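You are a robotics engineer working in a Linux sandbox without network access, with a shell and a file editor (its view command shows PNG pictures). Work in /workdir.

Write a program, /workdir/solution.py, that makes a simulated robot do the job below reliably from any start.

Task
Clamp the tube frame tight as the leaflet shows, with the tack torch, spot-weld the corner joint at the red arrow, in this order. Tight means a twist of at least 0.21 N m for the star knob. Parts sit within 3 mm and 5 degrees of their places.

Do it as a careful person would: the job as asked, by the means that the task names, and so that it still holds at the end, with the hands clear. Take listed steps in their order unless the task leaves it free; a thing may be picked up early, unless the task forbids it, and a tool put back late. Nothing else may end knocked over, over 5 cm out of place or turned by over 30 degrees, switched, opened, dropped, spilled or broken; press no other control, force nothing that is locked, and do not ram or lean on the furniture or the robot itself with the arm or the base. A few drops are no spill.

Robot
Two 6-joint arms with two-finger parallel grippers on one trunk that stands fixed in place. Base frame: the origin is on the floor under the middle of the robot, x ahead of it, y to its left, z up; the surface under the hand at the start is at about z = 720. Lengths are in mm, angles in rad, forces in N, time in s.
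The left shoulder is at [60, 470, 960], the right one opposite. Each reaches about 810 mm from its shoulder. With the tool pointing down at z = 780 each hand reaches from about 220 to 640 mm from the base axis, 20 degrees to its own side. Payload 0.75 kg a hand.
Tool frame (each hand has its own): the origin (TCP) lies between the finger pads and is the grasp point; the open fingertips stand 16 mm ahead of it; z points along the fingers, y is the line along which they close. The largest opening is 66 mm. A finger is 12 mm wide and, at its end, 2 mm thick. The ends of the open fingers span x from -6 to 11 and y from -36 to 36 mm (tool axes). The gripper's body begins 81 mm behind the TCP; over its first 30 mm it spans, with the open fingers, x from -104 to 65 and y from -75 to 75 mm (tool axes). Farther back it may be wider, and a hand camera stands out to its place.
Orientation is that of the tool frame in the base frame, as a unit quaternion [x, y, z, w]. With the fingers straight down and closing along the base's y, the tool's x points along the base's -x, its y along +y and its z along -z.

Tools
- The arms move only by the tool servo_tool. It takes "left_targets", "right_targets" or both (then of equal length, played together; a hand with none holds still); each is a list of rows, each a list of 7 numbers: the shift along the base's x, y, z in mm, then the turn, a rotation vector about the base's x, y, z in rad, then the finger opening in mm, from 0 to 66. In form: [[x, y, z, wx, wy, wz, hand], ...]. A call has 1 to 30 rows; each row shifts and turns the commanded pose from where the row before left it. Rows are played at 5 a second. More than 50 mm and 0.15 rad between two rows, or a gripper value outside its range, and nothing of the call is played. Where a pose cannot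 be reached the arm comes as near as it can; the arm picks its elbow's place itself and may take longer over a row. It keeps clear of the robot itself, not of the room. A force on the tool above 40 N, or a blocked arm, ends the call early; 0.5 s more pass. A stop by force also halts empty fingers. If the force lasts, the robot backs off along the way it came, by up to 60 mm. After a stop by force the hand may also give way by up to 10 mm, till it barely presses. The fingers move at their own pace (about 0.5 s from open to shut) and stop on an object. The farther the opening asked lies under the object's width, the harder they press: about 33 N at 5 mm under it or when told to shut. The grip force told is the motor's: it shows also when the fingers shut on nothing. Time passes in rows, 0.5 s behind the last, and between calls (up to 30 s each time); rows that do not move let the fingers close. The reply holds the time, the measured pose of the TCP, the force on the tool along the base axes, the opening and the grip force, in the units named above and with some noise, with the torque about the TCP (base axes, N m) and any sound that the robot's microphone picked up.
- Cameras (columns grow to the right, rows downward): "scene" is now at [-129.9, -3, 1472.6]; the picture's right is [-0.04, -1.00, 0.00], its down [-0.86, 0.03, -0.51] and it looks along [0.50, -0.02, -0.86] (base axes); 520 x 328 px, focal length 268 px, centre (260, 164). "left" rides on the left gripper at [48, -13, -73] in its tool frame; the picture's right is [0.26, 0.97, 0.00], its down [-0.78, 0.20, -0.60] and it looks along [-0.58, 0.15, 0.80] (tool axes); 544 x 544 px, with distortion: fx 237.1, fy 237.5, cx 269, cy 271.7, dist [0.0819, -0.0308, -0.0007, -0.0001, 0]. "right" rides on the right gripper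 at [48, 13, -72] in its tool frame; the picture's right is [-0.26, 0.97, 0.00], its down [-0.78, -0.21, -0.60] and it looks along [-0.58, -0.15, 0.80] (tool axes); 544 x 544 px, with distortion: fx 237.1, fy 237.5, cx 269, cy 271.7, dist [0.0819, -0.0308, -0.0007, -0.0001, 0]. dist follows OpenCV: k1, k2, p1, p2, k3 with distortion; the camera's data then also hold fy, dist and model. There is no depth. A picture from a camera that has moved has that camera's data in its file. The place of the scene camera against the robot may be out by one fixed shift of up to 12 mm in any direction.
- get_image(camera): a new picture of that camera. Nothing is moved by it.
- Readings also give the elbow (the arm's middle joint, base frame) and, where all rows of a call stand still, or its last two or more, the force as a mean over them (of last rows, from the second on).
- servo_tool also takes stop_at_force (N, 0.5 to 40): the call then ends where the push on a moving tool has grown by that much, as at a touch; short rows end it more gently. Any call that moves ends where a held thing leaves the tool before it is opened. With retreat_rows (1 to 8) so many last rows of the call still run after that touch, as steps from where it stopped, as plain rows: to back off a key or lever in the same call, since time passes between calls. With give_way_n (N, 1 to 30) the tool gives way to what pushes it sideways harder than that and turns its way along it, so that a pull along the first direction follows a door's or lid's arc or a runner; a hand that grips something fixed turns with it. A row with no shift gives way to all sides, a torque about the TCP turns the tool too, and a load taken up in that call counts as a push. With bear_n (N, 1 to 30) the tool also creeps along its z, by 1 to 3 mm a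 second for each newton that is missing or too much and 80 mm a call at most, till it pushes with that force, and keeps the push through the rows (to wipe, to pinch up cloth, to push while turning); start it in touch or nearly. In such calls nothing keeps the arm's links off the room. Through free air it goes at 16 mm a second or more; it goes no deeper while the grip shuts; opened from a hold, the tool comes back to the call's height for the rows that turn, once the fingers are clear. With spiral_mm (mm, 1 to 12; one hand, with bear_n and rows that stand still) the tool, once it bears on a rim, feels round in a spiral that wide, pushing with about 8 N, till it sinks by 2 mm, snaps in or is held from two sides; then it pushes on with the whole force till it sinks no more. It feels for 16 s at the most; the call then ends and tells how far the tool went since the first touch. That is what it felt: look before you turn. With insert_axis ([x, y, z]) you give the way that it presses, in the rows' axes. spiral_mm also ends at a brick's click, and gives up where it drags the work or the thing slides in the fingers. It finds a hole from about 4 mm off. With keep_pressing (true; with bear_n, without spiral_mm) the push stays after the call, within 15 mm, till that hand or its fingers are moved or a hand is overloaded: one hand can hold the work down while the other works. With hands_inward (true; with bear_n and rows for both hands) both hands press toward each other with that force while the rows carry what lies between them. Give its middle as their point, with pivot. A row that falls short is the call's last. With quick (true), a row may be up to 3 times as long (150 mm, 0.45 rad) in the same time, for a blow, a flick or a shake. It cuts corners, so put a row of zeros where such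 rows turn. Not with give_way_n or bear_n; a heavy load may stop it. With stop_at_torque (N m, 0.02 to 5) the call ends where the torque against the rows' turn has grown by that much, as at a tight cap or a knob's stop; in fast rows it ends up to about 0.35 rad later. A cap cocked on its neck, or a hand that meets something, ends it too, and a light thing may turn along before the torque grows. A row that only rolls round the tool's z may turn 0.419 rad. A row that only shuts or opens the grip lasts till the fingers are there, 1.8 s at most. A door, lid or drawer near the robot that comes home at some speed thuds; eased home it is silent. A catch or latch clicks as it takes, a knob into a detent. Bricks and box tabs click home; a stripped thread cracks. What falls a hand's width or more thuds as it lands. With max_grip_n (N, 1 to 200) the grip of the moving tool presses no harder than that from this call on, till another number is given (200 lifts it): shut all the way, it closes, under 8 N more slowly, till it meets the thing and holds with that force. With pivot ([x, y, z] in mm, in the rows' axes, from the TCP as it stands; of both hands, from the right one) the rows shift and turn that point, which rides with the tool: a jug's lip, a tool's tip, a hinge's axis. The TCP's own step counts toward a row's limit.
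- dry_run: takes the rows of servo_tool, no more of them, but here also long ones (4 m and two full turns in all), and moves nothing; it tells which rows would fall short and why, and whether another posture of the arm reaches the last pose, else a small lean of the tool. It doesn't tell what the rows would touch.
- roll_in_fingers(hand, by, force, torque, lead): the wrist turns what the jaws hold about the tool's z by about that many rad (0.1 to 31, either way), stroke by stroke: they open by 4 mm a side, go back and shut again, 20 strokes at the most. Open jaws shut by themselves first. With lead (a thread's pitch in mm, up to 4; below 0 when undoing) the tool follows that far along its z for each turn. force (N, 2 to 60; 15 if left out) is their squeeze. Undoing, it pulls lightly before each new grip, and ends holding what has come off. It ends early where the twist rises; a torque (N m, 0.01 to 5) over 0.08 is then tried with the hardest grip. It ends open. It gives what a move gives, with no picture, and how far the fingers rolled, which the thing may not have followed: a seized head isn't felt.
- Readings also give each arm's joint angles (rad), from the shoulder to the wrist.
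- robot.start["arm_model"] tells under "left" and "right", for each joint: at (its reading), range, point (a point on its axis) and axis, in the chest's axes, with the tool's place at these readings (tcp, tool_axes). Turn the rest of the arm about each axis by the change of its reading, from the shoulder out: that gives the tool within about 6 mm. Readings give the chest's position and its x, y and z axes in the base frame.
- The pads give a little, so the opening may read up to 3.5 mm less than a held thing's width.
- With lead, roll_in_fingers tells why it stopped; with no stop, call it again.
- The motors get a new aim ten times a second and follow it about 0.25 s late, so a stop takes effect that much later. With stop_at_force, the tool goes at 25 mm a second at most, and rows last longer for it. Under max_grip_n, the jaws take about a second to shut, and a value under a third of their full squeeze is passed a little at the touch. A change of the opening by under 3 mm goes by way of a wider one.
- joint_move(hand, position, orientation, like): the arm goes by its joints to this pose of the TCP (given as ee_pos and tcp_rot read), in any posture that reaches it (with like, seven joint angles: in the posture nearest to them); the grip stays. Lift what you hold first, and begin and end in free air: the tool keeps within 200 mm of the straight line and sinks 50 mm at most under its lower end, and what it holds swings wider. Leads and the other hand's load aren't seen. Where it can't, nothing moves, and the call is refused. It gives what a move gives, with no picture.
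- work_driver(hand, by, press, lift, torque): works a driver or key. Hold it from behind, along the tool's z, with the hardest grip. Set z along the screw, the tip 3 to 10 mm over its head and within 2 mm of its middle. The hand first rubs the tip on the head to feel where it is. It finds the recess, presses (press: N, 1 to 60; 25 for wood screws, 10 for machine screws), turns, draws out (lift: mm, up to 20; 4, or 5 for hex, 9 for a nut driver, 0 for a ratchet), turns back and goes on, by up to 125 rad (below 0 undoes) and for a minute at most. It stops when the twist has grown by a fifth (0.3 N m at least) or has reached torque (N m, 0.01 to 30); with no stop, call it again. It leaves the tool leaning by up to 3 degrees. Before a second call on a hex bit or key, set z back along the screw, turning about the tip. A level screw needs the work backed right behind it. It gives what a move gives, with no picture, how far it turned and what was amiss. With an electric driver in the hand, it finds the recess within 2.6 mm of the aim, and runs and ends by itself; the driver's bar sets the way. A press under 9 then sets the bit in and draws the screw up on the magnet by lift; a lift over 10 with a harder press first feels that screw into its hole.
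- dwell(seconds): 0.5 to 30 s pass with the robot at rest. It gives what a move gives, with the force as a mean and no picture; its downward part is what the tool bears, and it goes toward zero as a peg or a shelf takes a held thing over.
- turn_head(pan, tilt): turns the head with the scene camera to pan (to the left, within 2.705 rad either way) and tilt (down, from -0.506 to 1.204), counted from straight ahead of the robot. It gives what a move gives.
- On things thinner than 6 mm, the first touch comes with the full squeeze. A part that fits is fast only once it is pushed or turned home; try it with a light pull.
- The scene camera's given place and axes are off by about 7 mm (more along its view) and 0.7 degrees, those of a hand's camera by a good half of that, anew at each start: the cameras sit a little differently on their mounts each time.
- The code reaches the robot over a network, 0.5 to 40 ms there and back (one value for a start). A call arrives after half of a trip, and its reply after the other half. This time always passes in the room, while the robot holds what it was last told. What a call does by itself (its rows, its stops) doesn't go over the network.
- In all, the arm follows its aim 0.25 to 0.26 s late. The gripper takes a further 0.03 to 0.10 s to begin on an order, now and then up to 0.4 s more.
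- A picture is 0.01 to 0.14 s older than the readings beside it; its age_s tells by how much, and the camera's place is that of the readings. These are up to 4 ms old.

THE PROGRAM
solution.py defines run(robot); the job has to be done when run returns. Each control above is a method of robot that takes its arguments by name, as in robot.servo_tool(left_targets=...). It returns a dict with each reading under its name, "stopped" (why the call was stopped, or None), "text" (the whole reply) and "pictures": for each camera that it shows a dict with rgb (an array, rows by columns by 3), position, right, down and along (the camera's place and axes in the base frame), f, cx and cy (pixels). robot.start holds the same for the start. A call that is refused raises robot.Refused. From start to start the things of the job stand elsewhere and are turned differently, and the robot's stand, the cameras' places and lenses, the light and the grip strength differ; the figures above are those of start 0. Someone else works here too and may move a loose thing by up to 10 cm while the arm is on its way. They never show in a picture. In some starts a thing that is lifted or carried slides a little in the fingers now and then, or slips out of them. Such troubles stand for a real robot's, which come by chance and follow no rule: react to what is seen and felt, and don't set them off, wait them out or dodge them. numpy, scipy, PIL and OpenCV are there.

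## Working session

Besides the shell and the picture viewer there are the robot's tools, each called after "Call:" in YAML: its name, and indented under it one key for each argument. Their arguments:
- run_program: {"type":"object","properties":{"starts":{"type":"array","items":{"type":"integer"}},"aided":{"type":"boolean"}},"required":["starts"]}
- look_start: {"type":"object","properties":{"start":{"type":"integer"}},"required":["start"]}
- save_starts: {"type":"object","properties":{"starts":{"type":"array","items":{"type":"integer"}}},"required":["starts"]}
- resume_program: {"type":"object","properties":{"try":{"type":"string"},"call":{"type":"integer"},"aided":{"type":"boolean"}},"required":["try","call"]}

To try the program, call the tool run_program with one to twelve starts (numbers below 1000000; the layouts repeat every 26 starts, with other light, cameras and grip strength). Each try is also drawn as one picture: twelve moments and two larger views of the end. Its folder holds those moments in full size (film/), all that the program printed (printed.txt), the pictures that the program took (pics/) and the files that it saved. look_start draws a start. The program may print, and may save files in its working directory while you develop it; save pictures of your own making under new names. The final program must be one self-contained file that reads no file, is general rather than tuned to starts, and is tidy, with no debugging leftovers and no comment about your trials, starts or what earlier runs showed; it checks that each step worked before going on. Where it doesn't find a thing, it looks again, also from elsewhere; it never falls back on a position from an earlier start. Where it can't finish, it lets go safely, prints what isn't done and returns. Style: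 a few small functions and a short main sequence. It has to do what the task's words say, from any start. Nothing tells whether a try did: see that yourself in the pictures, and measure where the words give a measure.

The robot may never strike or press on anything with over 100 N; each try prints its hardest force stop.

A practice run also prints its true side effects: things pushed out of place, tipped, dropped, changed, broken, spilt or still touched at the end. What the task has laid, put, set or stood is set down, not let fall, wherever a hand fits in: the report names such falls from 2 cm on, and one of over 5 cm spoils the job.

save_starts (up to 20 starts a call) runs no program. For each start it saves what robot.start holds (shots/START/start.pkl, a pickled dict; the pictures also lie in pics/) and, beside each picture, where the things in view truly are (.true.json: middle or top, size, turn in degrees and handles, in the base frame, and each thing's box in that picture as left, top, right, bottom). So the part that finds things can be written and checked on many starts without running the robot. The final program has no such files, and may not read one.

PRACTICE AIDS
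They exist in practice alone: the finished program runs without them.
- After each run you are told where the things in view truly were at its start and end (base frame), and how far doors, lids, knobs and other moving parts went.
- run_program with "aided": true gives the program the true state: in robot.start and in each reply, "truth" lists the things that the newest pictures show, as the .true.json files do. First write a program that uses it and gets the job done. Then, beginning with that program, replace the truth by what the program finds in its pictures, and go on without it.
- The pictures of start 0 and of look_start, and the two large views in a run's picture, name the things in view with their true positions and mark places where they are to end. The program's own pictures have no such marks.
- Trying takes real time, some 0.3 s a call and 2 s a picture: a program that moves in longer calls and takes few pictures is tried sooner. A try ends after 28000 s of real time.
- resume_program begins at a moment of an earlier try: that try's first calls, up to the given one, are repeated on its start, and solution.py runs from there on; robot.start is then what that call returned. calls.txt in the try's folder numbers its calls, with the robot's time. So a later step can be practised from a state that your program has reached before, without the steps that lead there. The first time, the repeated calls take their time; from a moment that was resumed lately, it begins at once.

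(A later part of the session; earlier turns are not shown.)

View /workdir/runs/062_start215/film.png

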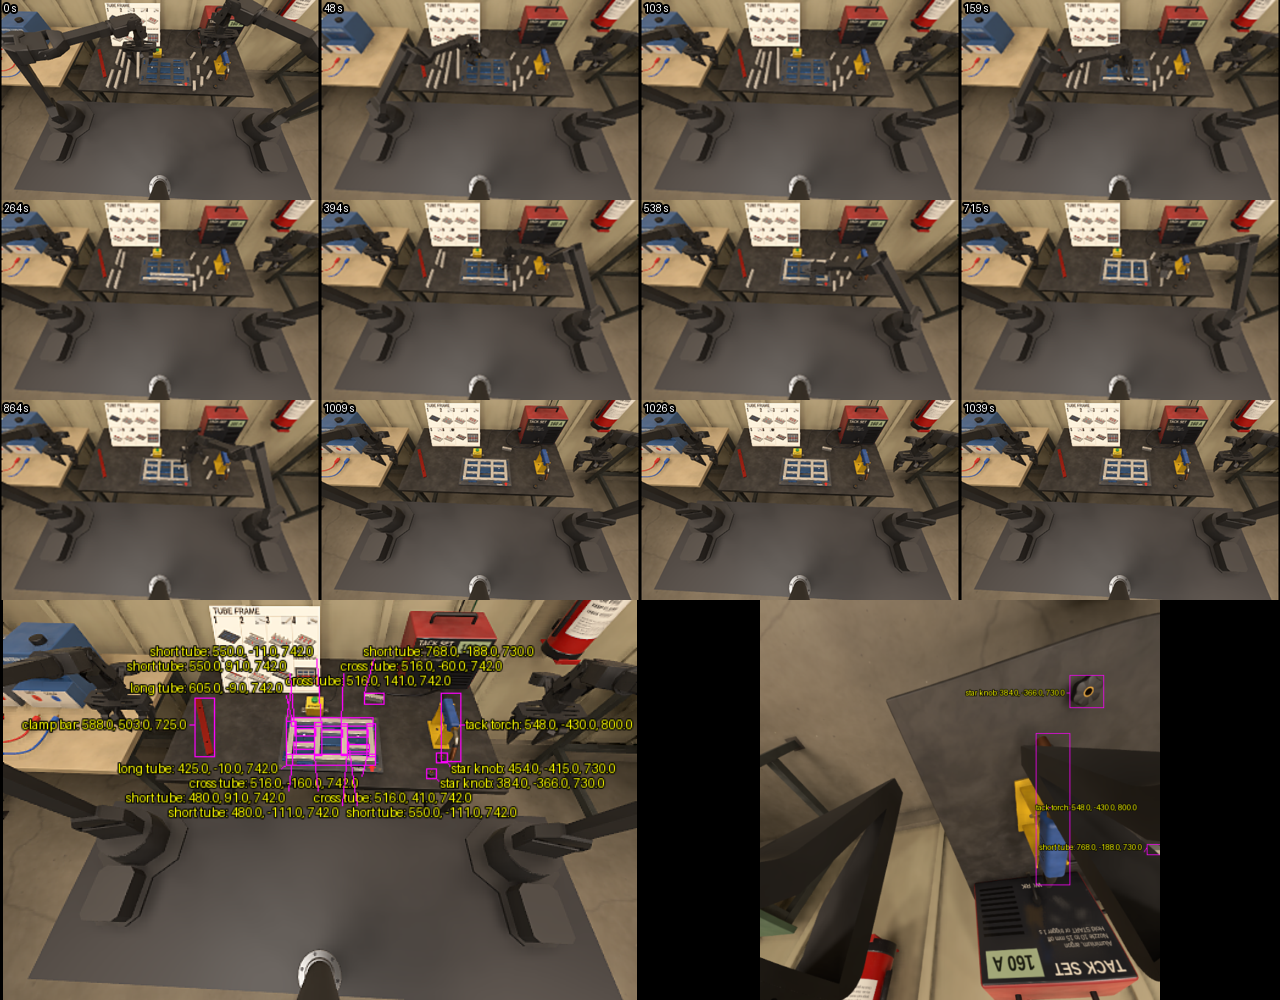

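```bash
cd /workdir; wc -l src/*.py; cat src/a_geometry.py src/b_vision.py src/c_parts.py
```

```text
  114 src/a_geometry.py
  222 src/b_vision.py
  312 src/c_parts.py
  283 src/d_arm.py
  203 src/e_plan.py
  414 src/f_cell.py
   83 src/g_fit.py
  105 src/h_knob.py
  127 src/i_torch.py
   65 src/z_main.py
 1928 total
"""Builds the tube frame in its jig, clamps it and tacks the marked corner.

Lengths are in mm. The world frame is the jig's: its origin is the middle of the
plate's top, x points away from the robot, y to the left and z up. Each arm is
calibrated against the jig's blue blocks through its own hand camera.
"""
import itertools

import cv2
import numpy as np
from scipy.optimize import least_squares
from scipy.spatial.transform import Rotation

BENCH_HEIGHT, TABLE = 720.0, -12.0
DEG = np.pi / 180
DOWN = np.diag([-1.0, 1.0, -1.0, 1.0])


def log(*a):  #DBG
    print(CELL.robot.stamp() if CELL else "", *a, file=LOG, flush=True)  #DBG
CELL, LOG = None, None  #DBG
np.set_printoptions(precision=2, suppress=True, linewidth=200)  #DBG
class Failed(Exception):
    """A step that could not be done."""


class Again(Failed):
    """Something is not as expected: look, and try the step again."""


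# ---------------------------------------------------------------- poses

def shift(x=0.0, y=0.0, z=0.0):
    pose = np.eye(4)
    pose[:3, 3] = x, y, z
    return pose


def twist(v):
    """Pose of a shift v[:3] and a rotation vector v[3:]; also of a stack of them."""
    v = np.array(v, float)
    pose = np.zeros(v.shape[:-1] + (4, 4))
    pose[..., :3, :3] = Rotation.from_rotvec(v[..., 3:]).as_matrix()
    pose[..., :3, 3] = v[..., :3]
    pose[..., 3, 3] = 1
    return pose


def untwist(pose):
    return np.r_[pose[:3, 3], Rotation.from_matrix(pose[:3, :3]).as_rotvec()]


def turn(axis, angle):
    pose, i, j = np.eye(4), (axis + 1) % 3, (axis + 2) % 3
    pose[i, i] = pose[j, j] = np.cos(angle)
    pose[j, i], pose[i, j] = np.sin(angle), -np.sin(angle)
    return pose


def rx(angle):
    return turn(0, angle)


def ry(angle):
    return turn(1, angle)


def rz(angle):
    return turn(2, angle)


def flat(x, y, z, yaw=0.0):
    return shift(x, y, z) @ rz(yaw)


def frame(origin, *axes):
    pose = shift(*origin)
    pose[:3, :3] = Rotation.from_matrix(np.array(axes).T).as_matrix()
    return pose


def apply(pose, points):
    """Points carried by a pose; a stack of poses gives a stack of point sets."""
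    moved = np.asarray(points, float) @ np.swapaxes(pose[..., :3, :3], -1, -2)
    return moved + (pose[:3, 3] if pose.ndim == 2 else pose[:, None, :3, 3])


def yaw_of(pose):
    return np.arctan2(pose[1, 0], pose[0, 0])


def wrap(angle, period=2 * np.pi):
    return (angle + period / 2) % period - period / 2


def circle(count):
    angles = np.arange(count) * 2 * np.pi / count
    return np.stack([np.cos(angles), np.sin(angles)], 1)


def grid(*axes):
    return np.stack(np.meshgrid(*axes, indexing="ij"), -1).reshape(-1, len(axes)).astype(float)


def span(x0, x1, y0, y1, z0, z1):
    """The box between these bounds: its pose and half size."""
    return shift((x0 + x1) / 2, (y0 + y1) / 2, (z0 + z1) / 2), np.array([x1 - x0, y1 - y0, z1 - z0]) / 2


def carried(pose, boxes):
    return [(pose @ inner, half) for inner, half in boxes]


inv, norm = np.linalg.inv, np.linalg.norm


# ---------------------------------------------------------------- pictures

BENCH_TINT = np.array([1.11, 1.0, 0.885])


def white_balance(data):
    """The gains that take a camera's colour cast off the dark bench in the middle of its picture."""
    rgb = cv2.blur(data["rgb"].astype(np.float32), (5, 5))[90:-70, 90:-90].reshape(-1, 3) + 0.1
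    dark = rgb[abs(rgb.mean(1) - 68) < 43]
    return BENCH_TINT / np.median(dark / dark.mean(1, keepdims=True), 0)


class Picture:
    """A picture with its lens. `read` is the camera's pose as the robot reads it,
    `pose` the best estimate of it in the world, `hidden` what the fingers cover."""

    def __init__(self, data, gains):
        self.rgb = (data["rgb"] * gains).astype(np.float32)
        self.grey = self.rgb.mean(2)
        self.read = frame(*(data[key] for key in ("position", "right", "down", "along")))
        self.focal = np.array([data["f"], data.get("fy", data["f"])])
        self.centre = np.array([data["cx"], data["cy"]])
        self.lens = data.get("dist", np.zeros(5))
        self.pose = self.read
        self.hidden = np.zeros(self.grey.shape, np.float32)

    def distort(self, xy):
        k1, k2, p1, p2, k3 = self.lens
        x, y = xy[..., 0], xy[..., 1]
        r2 = np.minimum(x * x + y * y, 3.0)
        gain = 1 + r2 * (k1 + r2 * (k2 + r2 * k3))
        return np.stack([x * gain + 2 * p1 * x * y + p2 * (r2 + 2 * x * x),
                         y * gain + p1 * (r2 + 2 * y * y) + 2 * p2 * x * y], -1)

    def pixels(self, points):
        """Pixels of points given in the camera's frame."""
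        xy = np.clip(points[..., :2] / np.maximum(points[..., 2:], 0.1), -4, 4)
        return self.distort(xy) * self.focal + self.centre

    def project(self, points):
        return self.pixels(apply(inv(self.pose), points))

    def rays(self, pixels):
        """World directions in which pixels look."""
        xy = seen = (np.asarray(pixels, float) - self.centre) / self.focal
        for _ in range(10):
            xy = xy + seen - self.distort(xy)
        rays = np.concatenate([xy, np.ones_like(xy[..., :1])], -1) @ self.pose[:3, :3].T
        return rays / norm(rays, axis=-1, keepdims=True)

    def on_plane(self, pixels, z):
        rays = self.rays(pixels)
        return self.pose[:3, 3] + rays * (z - self.pose[2, 3]) / np.minimum(rays[..., 2:], -1e-3)

    def shows(self, pixels):
        return sample(self.hidden, pixels, outside=1.0) < 0.01

    def blueness(self):
        red, _, blue = cv2.split(cv2.GaussianBlur(self.rgb, (0, 0), 0.6))
        return (blue - red) / (blue + red + 12)


def sample(image, pixels, outside=0.0):
    """Values of an image at any array of pixels."""
    at = np.asarray(pixels, np.float32).reshape(-1, 2)
    padded = np.resize(at, (len(at) // 1000 + 1, 1000, 2)) if len(at) else np.zeros((1, 1, 2), np.float32)
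    values = cv2.remap(image, padded, None, cv2.INTER_LINEAR, borderValue=(outside,) * 3)
    return values.reshape(-1, *image.shape[2:])[:len(at)].reshape(np.shape(pixels)[:-1] + image.shape[2:])


def blobs(mask, least):
    """Pixel coordinates of each connected patch of at least that many pixels."""
    count, labels, stats, _ = cv2.connectedComponentsWithStats(mask.astype(np.uint8), connectivity=4)
    return [np.argwhere(labels == i)[:, ::-1] for i in range(1, count) if stats[i, cv2.CC_STAT_AREA] >= least]


def outline(corners, spacing, margin=1.5):
    """Samples along a level, counter-clockwise polygon: point, direction, outward normal."""
    corners, rows = np.array(corners, float), []
    for a, b in zip(corners, np.roll(corners, -1, 0)):
        length = norm(b - a)
        along = (b - a) / length
        for s in np.linspace(margin, length - margin, max(int(length / spacing) + 1, 8 if length > 18 else 3)):
            rows.append([a + s * along, along, np.cross(along, [0, 0, 1])])
    return np.array(rows)


def rectangle(x0, x1, y0, y1, z):
    return [(x0, y0, z), (x1, y0, z), (x1, y1, z), (x0, y1, z)]


def edge_pixels(pic, view, edges):
    """Pixels and outward pixel normals of edge samples; `view` is their frame seen from the camera."""
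    at = pic.pixels(apply(view, edges[:, 0]))
    along = pic.pixels(apply(view, edges[:, 0] + 0.1 * edges[:, 1])) - at
    out = pic.pixels(apply(view, edges[:, 0] + 0.1 * edges[:, 2])) - at
    normal = along[..., ::-1] * [1, -1] / (norm(along, axis=-1, keepdims=True) + 1e-9)
    return at, normal * np.sign((normal * out).sum(-1, keepdims=True))


def find_steps(field, at, normal, reach):
    """Place and height of the field's best rise within `reach` pixels along each normal."""
    offsets = np.arange(-reach - 1, reach + 1.01, 0.25)
    profile = sample(field, at[:, None] + offsets[:, None] * normal[:, None])
    rise, offsets = profile[:, 6:] - profile[:, :-6], offsets[3:-3]
    best = np.argmax((rise * (1 - 0.4 * (offsets / reach) ** 2))[:, 1:-1], 1) + 1
    near = abs(np.arange(len(offsets)) - best[:, None]) <= 6
    height = (rise * near).max(1)
    weight = np.maximum(rise - 0.6 * height[:, None], 0) * near + 1e-9 * near
    return at + ((weight * offsets).sum(1) / weight.sum(1))[:, None] * normal, height


def solve(errors, x, sigma, scale):
    """Robust least squares with a prior of zero +- sigma; gives the solution and its spread."""
    for _ in range(5):
        error = errors(x)
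        slope = np.stack([(errors(x + 0.001 * step) - error) / 0.001 for step in np.diag(sigma)], 1)
        weighted = slope.T / (scale ** 2 + error ** 2) / 4
        spread = inv(weighted @ slope + np.eye(len(x)))
        x = x - sigma * (spread @ (weighted @ error + x / sigma))
    return x, spread * np.outer(sigma, sigma)


def behind(eye, points, boxes):
    """Which points are covered from `eye` by one of the boxes (pose, half size)."""
    covered = np.zeros(len(points), bool)
    for pose, half in boxes:
        start = apply(inv(pose), eye)
        ray = apply(inv(pose), points) - start + 1e-9
        a, b = (-half - start) / ray, (half - start) / ray
        enter, leave = np.minimum(a, b).max(1), np.maximum(a, b).min(1)
        covered |= (enter < leave) & (leave > 0) & (enter < 1 - 2.5 / norm(ray, axis=1))
    return covered


# ---------------------------------------------------------------- the jig

BLOCK_TOP, BLOCK_WALL, CHAMFER = 7.8, 5.5, 2.3
BLOCKS = [(x0, x1, y - 39.65, y + 39.65)
          for x0, x1 in ((-79.65, -45.35), (-24.65, 24.65), (45.35, 79.65)) for y in (-100, 0, 100)]
BLOCKS += [(*sorted((sx * x0, sx * x1)), *sorted((sy * y0, sy * y1))) for sx in (-1, 1) for sy in (-1, 1)
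           for x0, x1, y0, y1 in ((100.35, 113.45, 60.4, 119.6), (60.3, 99.6, 160.35, 173.5))]
BLOCK_CENTRES = np.array([((x0 + x1) / 2, (y0 + y1) / 2, BLOCK_WALL) for x0, x1, y0, y1 in BLOCKS])
BLOCK_AREAS = np.array([(x1 - x0 + 3) * (y1 - y0 + 3) for x0, x1, y0, y1 in BLOCKS])


def block_edges():
    """Samples on the blocks' level edges: point, direction, and the normals of both faces."""
    up, rows = np.array([0, 0, 1.0]), []
    for x0, x1, y0, y1 in BLOCKS:
        for z, inset, faces in ((0, 0, (-9, 0)), (BLOCK_WALL, 0, (0, 1)), (BLOCK_TOP, CHAMFER, (1, 9))):
            for point, along, out in outline(rectangle(x0 + inset, x1 - inset, y0 + inset, y1 - inset, z), 5, 2.5):
                a, b = (np.sign(k) * up if abs(k) > 1 else out + k * up for k in faces)
                rows.append([point, along, a + b, a, b])
    return np.array(rows)


BLOCK_EDGES = block_edges()


def match_blocks(pic, sigma):
    """Moves the picture's pose so that its blue patches fall on the blocks, if enough of them do."""
    patches = [p for p in blobs(pic.blueness() > 0.12, 12) if pic.shows(p + [[[3, 3]], [[-3, -3]]]).all()]
    shapes = [cv2.minAreaRect(pic.on_plane(p, BLOCK_WALL)[:, :2].astype(np.float32)) for p in patches]
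    if len(shapes) < 6:
        return False
    centres, areas = np.array([(*s[0], BLOCK_WALL) for s in shapes]), np.array([np.prod(s[1]) + 1 for s in shapes])
    alike = abs(np.log(areas[:, None] / BLOCK_AREAS)) < 0.75
    pixels = pic.project(centres)

    def pairs(points, limit):
        gaps = np.where(alike, norm(points[:, None] - BLOCK_CENTRES, axis=2), 1e3)
        return gaps.argmin(1), np.maximum(1 - (gaps.min(1) / limit) ** 2, 0)

    guesses = [shift(*BLOCK_CENTRES[j]) @ rz(yaw) @ shift(*-centres[i])
               for i, j in np.argwhere(alike) for yaw in np.arange(-24, 25, 4) * DEG]
    if not guesses:
        return False
    pic.pose = max(guesses, key=lambda guess: pairs(apply(guess, centres), 24)[1].sum()) @ pic.pose
    for limit in (24, 15, 10):
        block, good = pairs(pic.on_plane(pixels, BLOCK_WALL), limit)
        if (good > 0).sum() < 6:
            return False
        points, targets, start = BLOCK_CENTRES[block[good > 0]], pixels[good > 0], pic.pose
        x, _ = solve(lambda x: (pic.pixels(apply(inv(start @ twist(x)), points)) - targets).ravel(),
                     np.zeros(6), sigma, 1.0)
        pic.pose = start @ twist(x)
    return True


def track_jig(pic, sigma, boxes=(), reaches=(8, 4, 2)):
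    """Refines the picture's pose on the blocks' outlines. Gives its spread, or None if they don't fit."""
    start, x, blue = pic.pose, np.zeros(6), pic.blueness()
    if (blue > 0.15).sum() < 100:
        return None
    field = pic.rgb[..., 0] - pic.rgb[..., 2] * np.median((pic.rgb[..., 0] / (pic.rgb[..., 2] + 1))[blue > 0.15])
    eye = start[:3, 3]
    facing = np.einsum("nfk,nk->nf", BLOCK_EDGES[:, 3:], eye - BLOCK_EDGES[:, 0]) > 0
    edges = BLOCK_EDGES[facing[:, 0] != facing[:, 1]]
    blocks = [(shift(*c[:2], 0), np.array([(x1 - x0) / 2 - 1, (y1 - y0) / 2 - 1, BLOCK_WALL + 1]))
              for c, (x0, x1, y0, y1) in zip(BLOCK_CENTRES, BLOCKS)]
    edges = edges[~behind(eye, edges[:, 0], [*((pose, half + 1) for pose, half in boxes), *blocks])]
    for reach in reaches:
        at, normal = edge_pixels(pic, inv(start @ twist(x)), edges)
        found, height = find_steps(field, at, normal, reach)
        shown = pic.shows(at + 3 * normal) & pic.shows(at - 3 * normal)
        use = shown & (height > 5) & (sample(blue, found - 2 * normal) > 0.1) & (sample(blue, found + 2 * normal) < 0.06)
        if use.sum() < 30:
            return None

        def errors(x):
            return ((pic.pixels(apply(inv(start @ twist(x)), edges[use, 0])) - found[use]) * normal[use]).sum(1)

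        x, spread = solve(errors, x, sigma, reach / 6)
    share = (abs(errors(x)) < 0.7).sum() / shown.sum()
    pic.info = (int(shown.sum()), int(use.sum()), round(share, 2), round(float(np.median(abs(errors(x)))), 2))  #DBG
    if share < 0.35:
        return None
    pic.pose = start @ twist(x)
    return spread


# ---------------------------------------------------------------- parts

SIZES = {"long tube": (320, 20, 20), "cross tube": (159, 20, 20), "short tube": (79, 20, 20),
         "clamp bar": (320, 25, 10), "star knob": (32, 32, 20),
         "tack torch": (134, 32, 36), "nozzle": (46, 17, 17), "start button": (26, 26, 16)}
COUNTS = {"long tube": 2, "cross tube": 4, "short tube": 6, "clamp bar": 1, "star knob": 2, "tack torch": 1}
HOLE, RING, FILLETED = 5.0, 6.0, (1, 0.985, 0.91)
BARS = ("clamp bar", "long tube", "cross tube", "short tube")
MAP = np.arange(-290, 340, 2.5), np.arange(-595, 595, 2.5)
NOZZLE = shift(-155.5, 0, -57.5) @ ry(-57 * DEG) @ shift(x=23)
TORCH_ENDS = [span(-130, -65, -7, 7, -11, 8), (NOZZLE @ shift(x=6), np.array([29, 8, 8])), span(65, 110, -9, 9, -9, 9)]
TORCH_HEIGHT, BUTTON_HEIGHT = 90.2, 33.0
BALL = np.array([(a * c, a * s, b) for a, b in circle(16) for c, s in circle(16)[:8]])
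ROUNDED = {"tack torch": np.concatenate([corner + 6.5 * BALL for corner in grid((-60.5, 60.5), (-9.5, 9.5), (-11.5, 11.5))]),
           "nozzle": np.array([(x, *r * way) for x, r in ((-23, 6.3), (-12, 8.3), (23, 8.5)) for way in circle(32)])}
< truncated lines 366-376 >
...ints[:, :2], axis=1) < 17.5]

    @property
    def shape(self):
        return [(np.eye(4), self.half), *(TORCH_ENDS if self.kind == "tack torch" else ())]

    @property
    def box(self):
        return self.pose, self.half * ([0.9, 0.9, 1] if self.kind == "star knob" else 1)

    @property
    def boxes(self):
        return [self.box] + carried(self.pose, self.shape[1:])

    @property
    def on_table(self):
        return self.pose[2, 3] - self.half[2] < TABLE + 2.5

    def off(self, pose):
        """How far the lower edges of both ends lie from where they would in that pose, along its axes."""
        ends = self.half * [[-1, 0, -1], [1, 0, -1]]
        return apply(inv(pose) @ self.pose, ends) - ends


def box_points(half, spacing):
    """Points on the faces of a box."""
    points = grid(*(np.linspace(-h, h, int(2 * h / spacing) + 2) for h in half))
    return points[(abs(points) >= np.array(half) - 1e-6).any(1)]


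def distance_to(box, points):
    """Signed distances of points from a box."""
    out = abs(apply(inv(box[0]), points)) - box[1]
    return norm(np.maximum(out, 0), axis=-1) + np.minimum(out.max(-1), 0)


def paint_of(pic, kind):
    """A picture in which parts of this kind are bright: by their metal, colour or brass ring."""
    red, green, blue = cv2.split(pic.rgb)
    if kind == "star knob":
        return red - np.median(((red + 1) / (blue + 1))[(pic.grey > 25) & (pic.hidden == 0)]) * blue
    if kind == "nozzle":
        return 300 * (red - green) / (red + green + 60)
    return {"clamp bar": red - green + 40, "tack torch": blue - red}.get(kind, pic.rgb.min(2))


def rim(x, z, radius, outward):
    return [[(x + radius * u, radius * v, z), (-v, u, 0), (outward * u, outward * v, 0)] for u, v in circle(24)]


def silhouette(points, eye):
    """Edge samples round a convex body as the eye sees it."""
    seen = (points - eye) @ np.linalg.svd(eye[None])[2].T
    hull = points[cv2.convexHull((seen[:, 1:] / seen[:, :1]).astype(np.float32), returnPoints=False)[:, 0]]
    hull = np.r_[hull, hull[:1]]
    way = np.r_[0, np.cumsum(norm(np.diff(hull, axis=0), axis=1))]
    ring = np.array([np.interp(np.arange(0, way[-1], 2.0), way, column) for column in hull.T]).T
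    along = np.roll(ring, -1, 0) - np.roll(ring, 1, 0)
    out = np.cross(along, ring - eye)
    out *= np.sign((out * ring).sum(1, keepdims=True)) / norm(out, axis=1, keepdims=True)
    return np.stack([ring, along / norm(along, axis=1, keepdims=True), out], 1)


def box_edges(part, eye):
    """Edge samples of the top face, its holes and the feet of the faces turned to the eye (in the part's frame),
    the edge that each belongs to, and for each edge how many pixels it may seem to lie off."""
    a, b, c = part.half
    if part.kind == "star knob":
        return np.array(rim(0, c, RING, 1)), np.full(24, 4), np.ones(6)
    if part.kind in ROUNDED:
        edges = silhouette(ROUNDED[part.kind], eye)
        edges = edges[edges[:, 0, 0] < a - 2] if part.kind == "nozzle" else edges
        return edges, np.where(abs(edges[:, 2, 0]) > 0.3, 5, 4), np.full(6, 0.3)
    edges = outline(rectangle(-a, a, -b, b, c), 3.0, 2.5)
    group = np.round(np.arctan2(edges[:, 2, 1], edges[:, 2, 0]) / (np.pi / 2)).astype(int) % 4
    edges[group % 2 == 1, 0] *= FILLETED if "tube" in part.kind else 1
    turned = np.array([eye[0] - a, eye[1] - b, -eye[0] - a, -eye[1] - b])
    side = turned[group] > np.where(group % 2, 6, 25)
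    foot = edges[side] * [1, 1, -1] - [[0, 0, 0], [0, 0, 0], [0, 0, 1]]
    holes = rim(-100, c, HOLE, -1) + rim(100, c, HOLE, -1) if part.kind == "clamp bar" and norm(eye) < 500 else []
    blur = np.r_[np.where(turned > -2, 1.0, 0.2), 1.0, 1.0]
    return np.array([*edges, *foot, *holes]), np.r_[group, 5 - group[side] % 2, [5] * len(holes)].astype(int), blur


class Outline:
    """The edges of a part as one picture shows them."""

    def __init__(self, pic, part, boxes, ends):
        self.pic, self.view, self.field = pic, inv(pic.pose) @ part.pose, -paint_of(pic, part.kind)
        self.edges, self.group, blur = box_edges(part, inv(self.view)[:3, 3])
        self.blur = blur * min(pic.focal[0] / norm(self.view[:3, 3]) + 0.2, 1.5)
        self.end = np.isin(self.group, (0, 2, 5))
        eye, points = pic.pose[:3, 3], apply(part.pose, self.edges[:, 0])
        blend = behind(eye, eye + 4 * (points - eye), [(pose, half + 4) for pose, half in boxes if "tube" in part.kind])
        self.clear = ~behind(eye, points, boxes) & ~(self.end & {"all": False, "clear": blend, "none": True}[ends])

    def search(self, x, reach):
        at, self.normal = edge_pixels(self.pic, self.view @ twist(x), self.edges)
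        self.found, height = find_steps(self.field, at, self.normal, reach)
        self.shown = self.clear & self.pic.shows(at + 2 * self.normal) & self.pic.shows(at - 2 * self.normal)
        self.weight = np.sqrt(np.clip(height / 40, 0, 1)) * (self.shown & (height > 7))

    def errors(self, x, bias):
        off = self.pic.pixels(apply(self.view @ twist(x), self.edges[:, 0])) - self.found
        return ((off * self.normal).sum(1) - bias[self.group]) * self.weight


def fit_box(pics, part, sigma, reaches, boxes=(), ends="all"):
    """Moves a part, within sigma along and about its own axes, onto its edges in the pictures; of its ends
    "all", "none" or those count that stand "clear" of the boxes behind them.
    Gives the share of its visible edges that were found: that of its sides or of its ends, if less."""
    outlines, x = [Outline(pic, part, boxes, ends) for pic in pics], np.zeros(6 + 6 * len(pics))

    def errors(x):
        return np.concatenate([o.errors(x[:6], bias) for o, bias in zip(outlines, x[6:].reshape(-1, 6))])

    def every(name):
        return np.concatenate([getattr(o, name) for o in outlines])

    for reach in reaches:
        for o in outlines:
            o.search(x[:6], reach)
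        if np.count_nonzero(every("weight")) < 12:
            return 0.0
        x, _ = solve(errors, x, np.r_[sigma, every("blur")], max(reach / 5, 0.4))
    good, shown, end = abs(errors(x)) < 0.9 * every("weight"), every("shown"), every("end")
    part.pose = part.pose @ twist(x[:6])
    part.info = (int((shown & ~end).sum()), int((good & ~end).sum()), int((shown & end).sum()), int((good & end).sum()))  #DBG
    sides, tips = ((good & which).sum() / (shown & which).sum() if (shown & which).sum() > 3 else 0.6 for which in (~end, end))
    return min(sides, 1.4 * tips)


def on_bench(points):
    """Which points lie on the bench, in front of the leaflet and the welder."""
    x, y = points[..., 0], points[..., 1]
    return (x > -285) & (x < np.where(y > 30, 265, 335)) & (abs(y) < 620)


def heights_under(points, supports):
    """The height of the topmost of these level boxes under each point."""
    heights = np.full(len(points), TABLE)
    for pose, half in supports:
        over = (abs(apply(inv(pose), points))[:, :2] <= half[:2]).all(1)
        heights[over] = np.maximum(heights[over], pose[2, 3] + half[2])
    return heights


def lay(kind, x, y, yaw, supports):
    """A part lying on what is there; it slants if that leaves its middle lower."""
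    part = Part(kind, flat(x, y, 0, yaw))
    points = part.points * [0.95, 0.5, 0]
    heights = heights_under(apply(part.pose, points), supports)
    slants = np.arange(-30, 30.1, 0.5) * DEG * (kind != "star knob")
    middles = (heights + np.sin(slants)[:, None] * points[:, 0]).max(1) + abs(slants)
    part.pose = flat(x, y, middles.min(), yaw) @ ry(slants[middles.argmin()]) @ shift(z=part.half[2])
    return part


def paint_map(pic, kind, height, boxes):
    """The bench from above at that height: 1 where the kind's paint shows, -1 where none does,
    and 0 where nothing is seen but one of the boxes or something wide and bright.
    The bar's paint also stands out from the boxes behind it."""
    points, eye, depth = grid(*MAP, [height]), pic.pose[:3, 3], 0.85 if kind == "clamp bar" else 2
    pixels, bench = pic.project(points), on_bench(points)
    told = pic.shows(pixels) & bench
    told[told] = ~behind(eye, eye + depth * (points[told] - eye), [(pose, half + 4) for pose, half in boxes])
    paint = sample(paint_of(pic, kind), pixels)
    paint = told * np.clip(1.4 * (paint / np.percentile(paint[told] if told.any() else 1, 45) - 2), -1, 1)
    paint, bright = (np.float32(values).reshape(len(MAP[0]), -1) for values in (paint, (paint > 0) | ~bench))
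    return paint * (cv2.dilate(cv2.blur(bright, (31, 31)), np.ones((21, 21))) < 0.75)


def guess_bars(pic, kind, height, boxes):
    """Where the picture shows strips as large as this kind's top, the best first: their ends' pixels and their match."""
    length, width, _ = np.array(SIZES[kind]) / 2
    paint, steps = paint_map(pic, kind, height, boxes), np.arange(-(length // 2.5) - 5, length // 2.5 + 6) * 2.5
    best, yaws = np.zeros_like(paint), np.zeros_like(paint)
    for yaw in np.arange(0, np.pi, 6 / length):
        along, aside, _ = abs(apply(rz(-yaw), grid(steps, steps, [0]))).T.reshape(3, len(steps), -1)
        core, beyond = (along < length) & (aside < width - 3), (abs(along - length - 6) < 5) & (aside < width - 3)
        beside = (along < length) & (abs(aside - width - 5) < 3)
        core, beyond, beside = (mask / mask.sum() for mask in (core, beyond, beside))
        fill = cv2.filter2D(np.minimum(paint, 3 * paint), -1, core, borderType=cv2.BORDER_CONSTANT)
        match = (fill > 0.25) * (fill - cv2.filter2D(paint, -1, 0.3 * (beyond + beside), borderType=cv2.BORDER_CONSTANT))
        yaws[match > best], best = yaw, np.maximum(best, match)
    peaks = np.argwhere((best > 0.35) & (best >= cv2.dilate(best, np.ones((9, 9)))))
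    for i, j in sorted(peaks, key=lambda at: -best[tuple(at)])[:12]:
        yield pic.project(apply(flat(MAP[0][i], MAP[1][j], height, yaws[i, j]), [(-length, 0, 0), (length, 0, 0)])), best[i, j]


def lay_under(pic, kind, pixels, height, supports):
    """A part lying so that its top's ends, which are about that high, show at these pixels."""
    heights = np.full((2, 1), height)
    for _ in range(3):
        a, b = pic.on_plane(pixels, heights)
        part = lay(kind, *(a + b)[:2] / 2, np.arctan2(*(b - a)[1::-1]), supports)
        heights = apply(part.pose, part.half * [(-1, 0, 1), (1, 0, 1)])[:, 2:]
    return part


def overlap(a, b):
    return distance_to(a.box, apply(b.pose, box_points(b.half * [1, 0, 0], 8))).min() < 3


def fit_lying(pics, part, boxes, along=12, aside=10, ends="all"):
    """Moves a lying part that may be so many mm off onto its edges, and gives how well it fits.
    Two pictures also tell its height and slant."""
    reach = max(aside * pics[0].focal[0] / norm(part.pose[:3, 3] - pics[0].pose[:3, 3]), 3)
    uneven = 4.0 if len(pics) > 1 else 0.01
    sigma = np.array([along, aside, uneven, 1e-5, uneven / part.half[0], aside / 100])
    return fit_box(pics, part, sigma, (reach, max(reach / 2.5, 2), min(reach / 2, 2)), boxes, ends)


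def find_bars(pics, kind, boxes, supports):
    """The tubes or the bar that the pictures show besides the boxes, the clearest first."""
    found, thick = [], SIZES[kind][2]
    for pic, height in itertools.product(pics, (TABLE + thick, 12 + thick)):
        for pixels, match in guess_bars(pic, kind, height, boxes):
            for part in (lay_under(pic, kind, pixels, start, supports) for start in (height, height + 12)):
                fit = fit_lying(pics, part, boxes, ends="all" if part.on_table else "clear")
                part.score = fit + match - part.pose[2, 3] / 100
                found += [part] if fit > 0.45 and fit + match > 1.2 else []
    parts = []
    for part in sorted(found, key=lambda part: -part.score):
        if not any(overlap(part, other) for other in parts):
            parts.append(part)
    return parts


def fills_seat(pic, tube):
    """Whether a tube's seat shows something brighter or redder than the bare plate."""
    top = apply(tube.pose, grid(np.linspace(-0.9, 0.9, 15), [0], [1]) * tube.half)
    plate = grid((-125, 125), range(-180, 181, 20), [0])
    top, plate = (np.median(sample(pic.rgb @ [2.0, -1, 0], pic.project(points))) for points in (top, plate))
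    return top > 1.45 * plate


def find_torch(pic):
    """The torch in its stand, by its blue handle; None if the picture does not show it."""
    for patch in blobs(pic.blueness() > 0.12, 60):
        centre, size, angle = cv2.minAreaRect(pic.on_plane(patch, TORCH_HEIGHT)[:, :2].astype(np.float32))
        torch = Part("tack torch", flat(*centre, TORCH_HEIGHT, wrap((angle + 90 * (size[0] < size[1])) * DEG, np.pi)))
        if 120 < max(size) < 190 and on_bench(torch.pose[:3, 3]):
            if fit_box([pic], torch, np.array([12, 12, 0.01, 1e-5, 1e-5, 0.1]), (4, 2, 1.5)) > 0.6:
                return torch


def find_button(pic):
    """The green START button; None if the picture does not show it."""
    red, green, blue = cv2.split(pic.rgb)
    for patch in sorted(blobs(green > 1.15 * np.maximum(red, blue) + 8, 5), key=len, reverse=True):
        centre = pic.on_plane(patch, BUTTON_HEIGHT).mean(0)
        if on_bench(centre):
            return Part("start button", shift(*centre))


def find_joint(pic):
    """The top of the frame's corner joint at the red arrow on the plate; None if no arrow shows."""
    points = grid(range(-134, 135, 2), range(-190, 191, 2), [0])
    red = points[sample(paint_of(pic, "nozzle"), pic.project(points)) > 55]
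    return np.r_[np.sign(np.median(red[:, :2], 0)) * (80, 150), 20] if len(red) > 30 else None


def find_knobs(pic, spot, supports, boxes):
    """The knobs whose brass rings and dark holes show about a spot, besides the boxes; the clearest first."""
    steps = np.arange(-220, 221)
    pixels = pic.project(grid(steps, steps, [0]) + (*spot, TABLE + 20)).reshape(len(steps), len(steps), 2)
    brass = np.where(pic.shows(pixels), sample(paint_of(pic, "star knob"), pixels), 0).astype(np.float32)
    grey = sample(pic.grey, pixels)

    def moved(image, offset):
        return cv2.warpAffine(image, np.c_[np.eye(2), offset], image.shape)

    rises = [moved(brass, 4.9 * way) - np.maximum(moved(brass, 9.2 * way), brass) for way in circle(12)]
    dark = grey < 0.5 * np.median([moved(grey, 9.2 * way) for way in circle(8)], 0)
    score, knobs = np.partition(rises, 2, axis=0)[2] * dark, []
    for patch in blobs(score > 7, 1):
        v, u = patch[score[patch[:, 1], patch[:, 0]].argmax()]
        for height in (TABLE, 0, BLOCK_TOP, 20, 30):
            knob = lay("star knob", *pic.on_plane(pixels[u, v], height + 20)[:2], 0, supports)
            if knob.pose[2, 3] - 10 < height + 1:
                knob.score = score[u, v]
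                knobs += [] if behind(pic.pose[:3, 3], apply(knob.pose, [(0, 0, 10)]), boxes)[0] else [knob]
                break
    return sorted(knobs, key=lambda knob: -knob.score)
```

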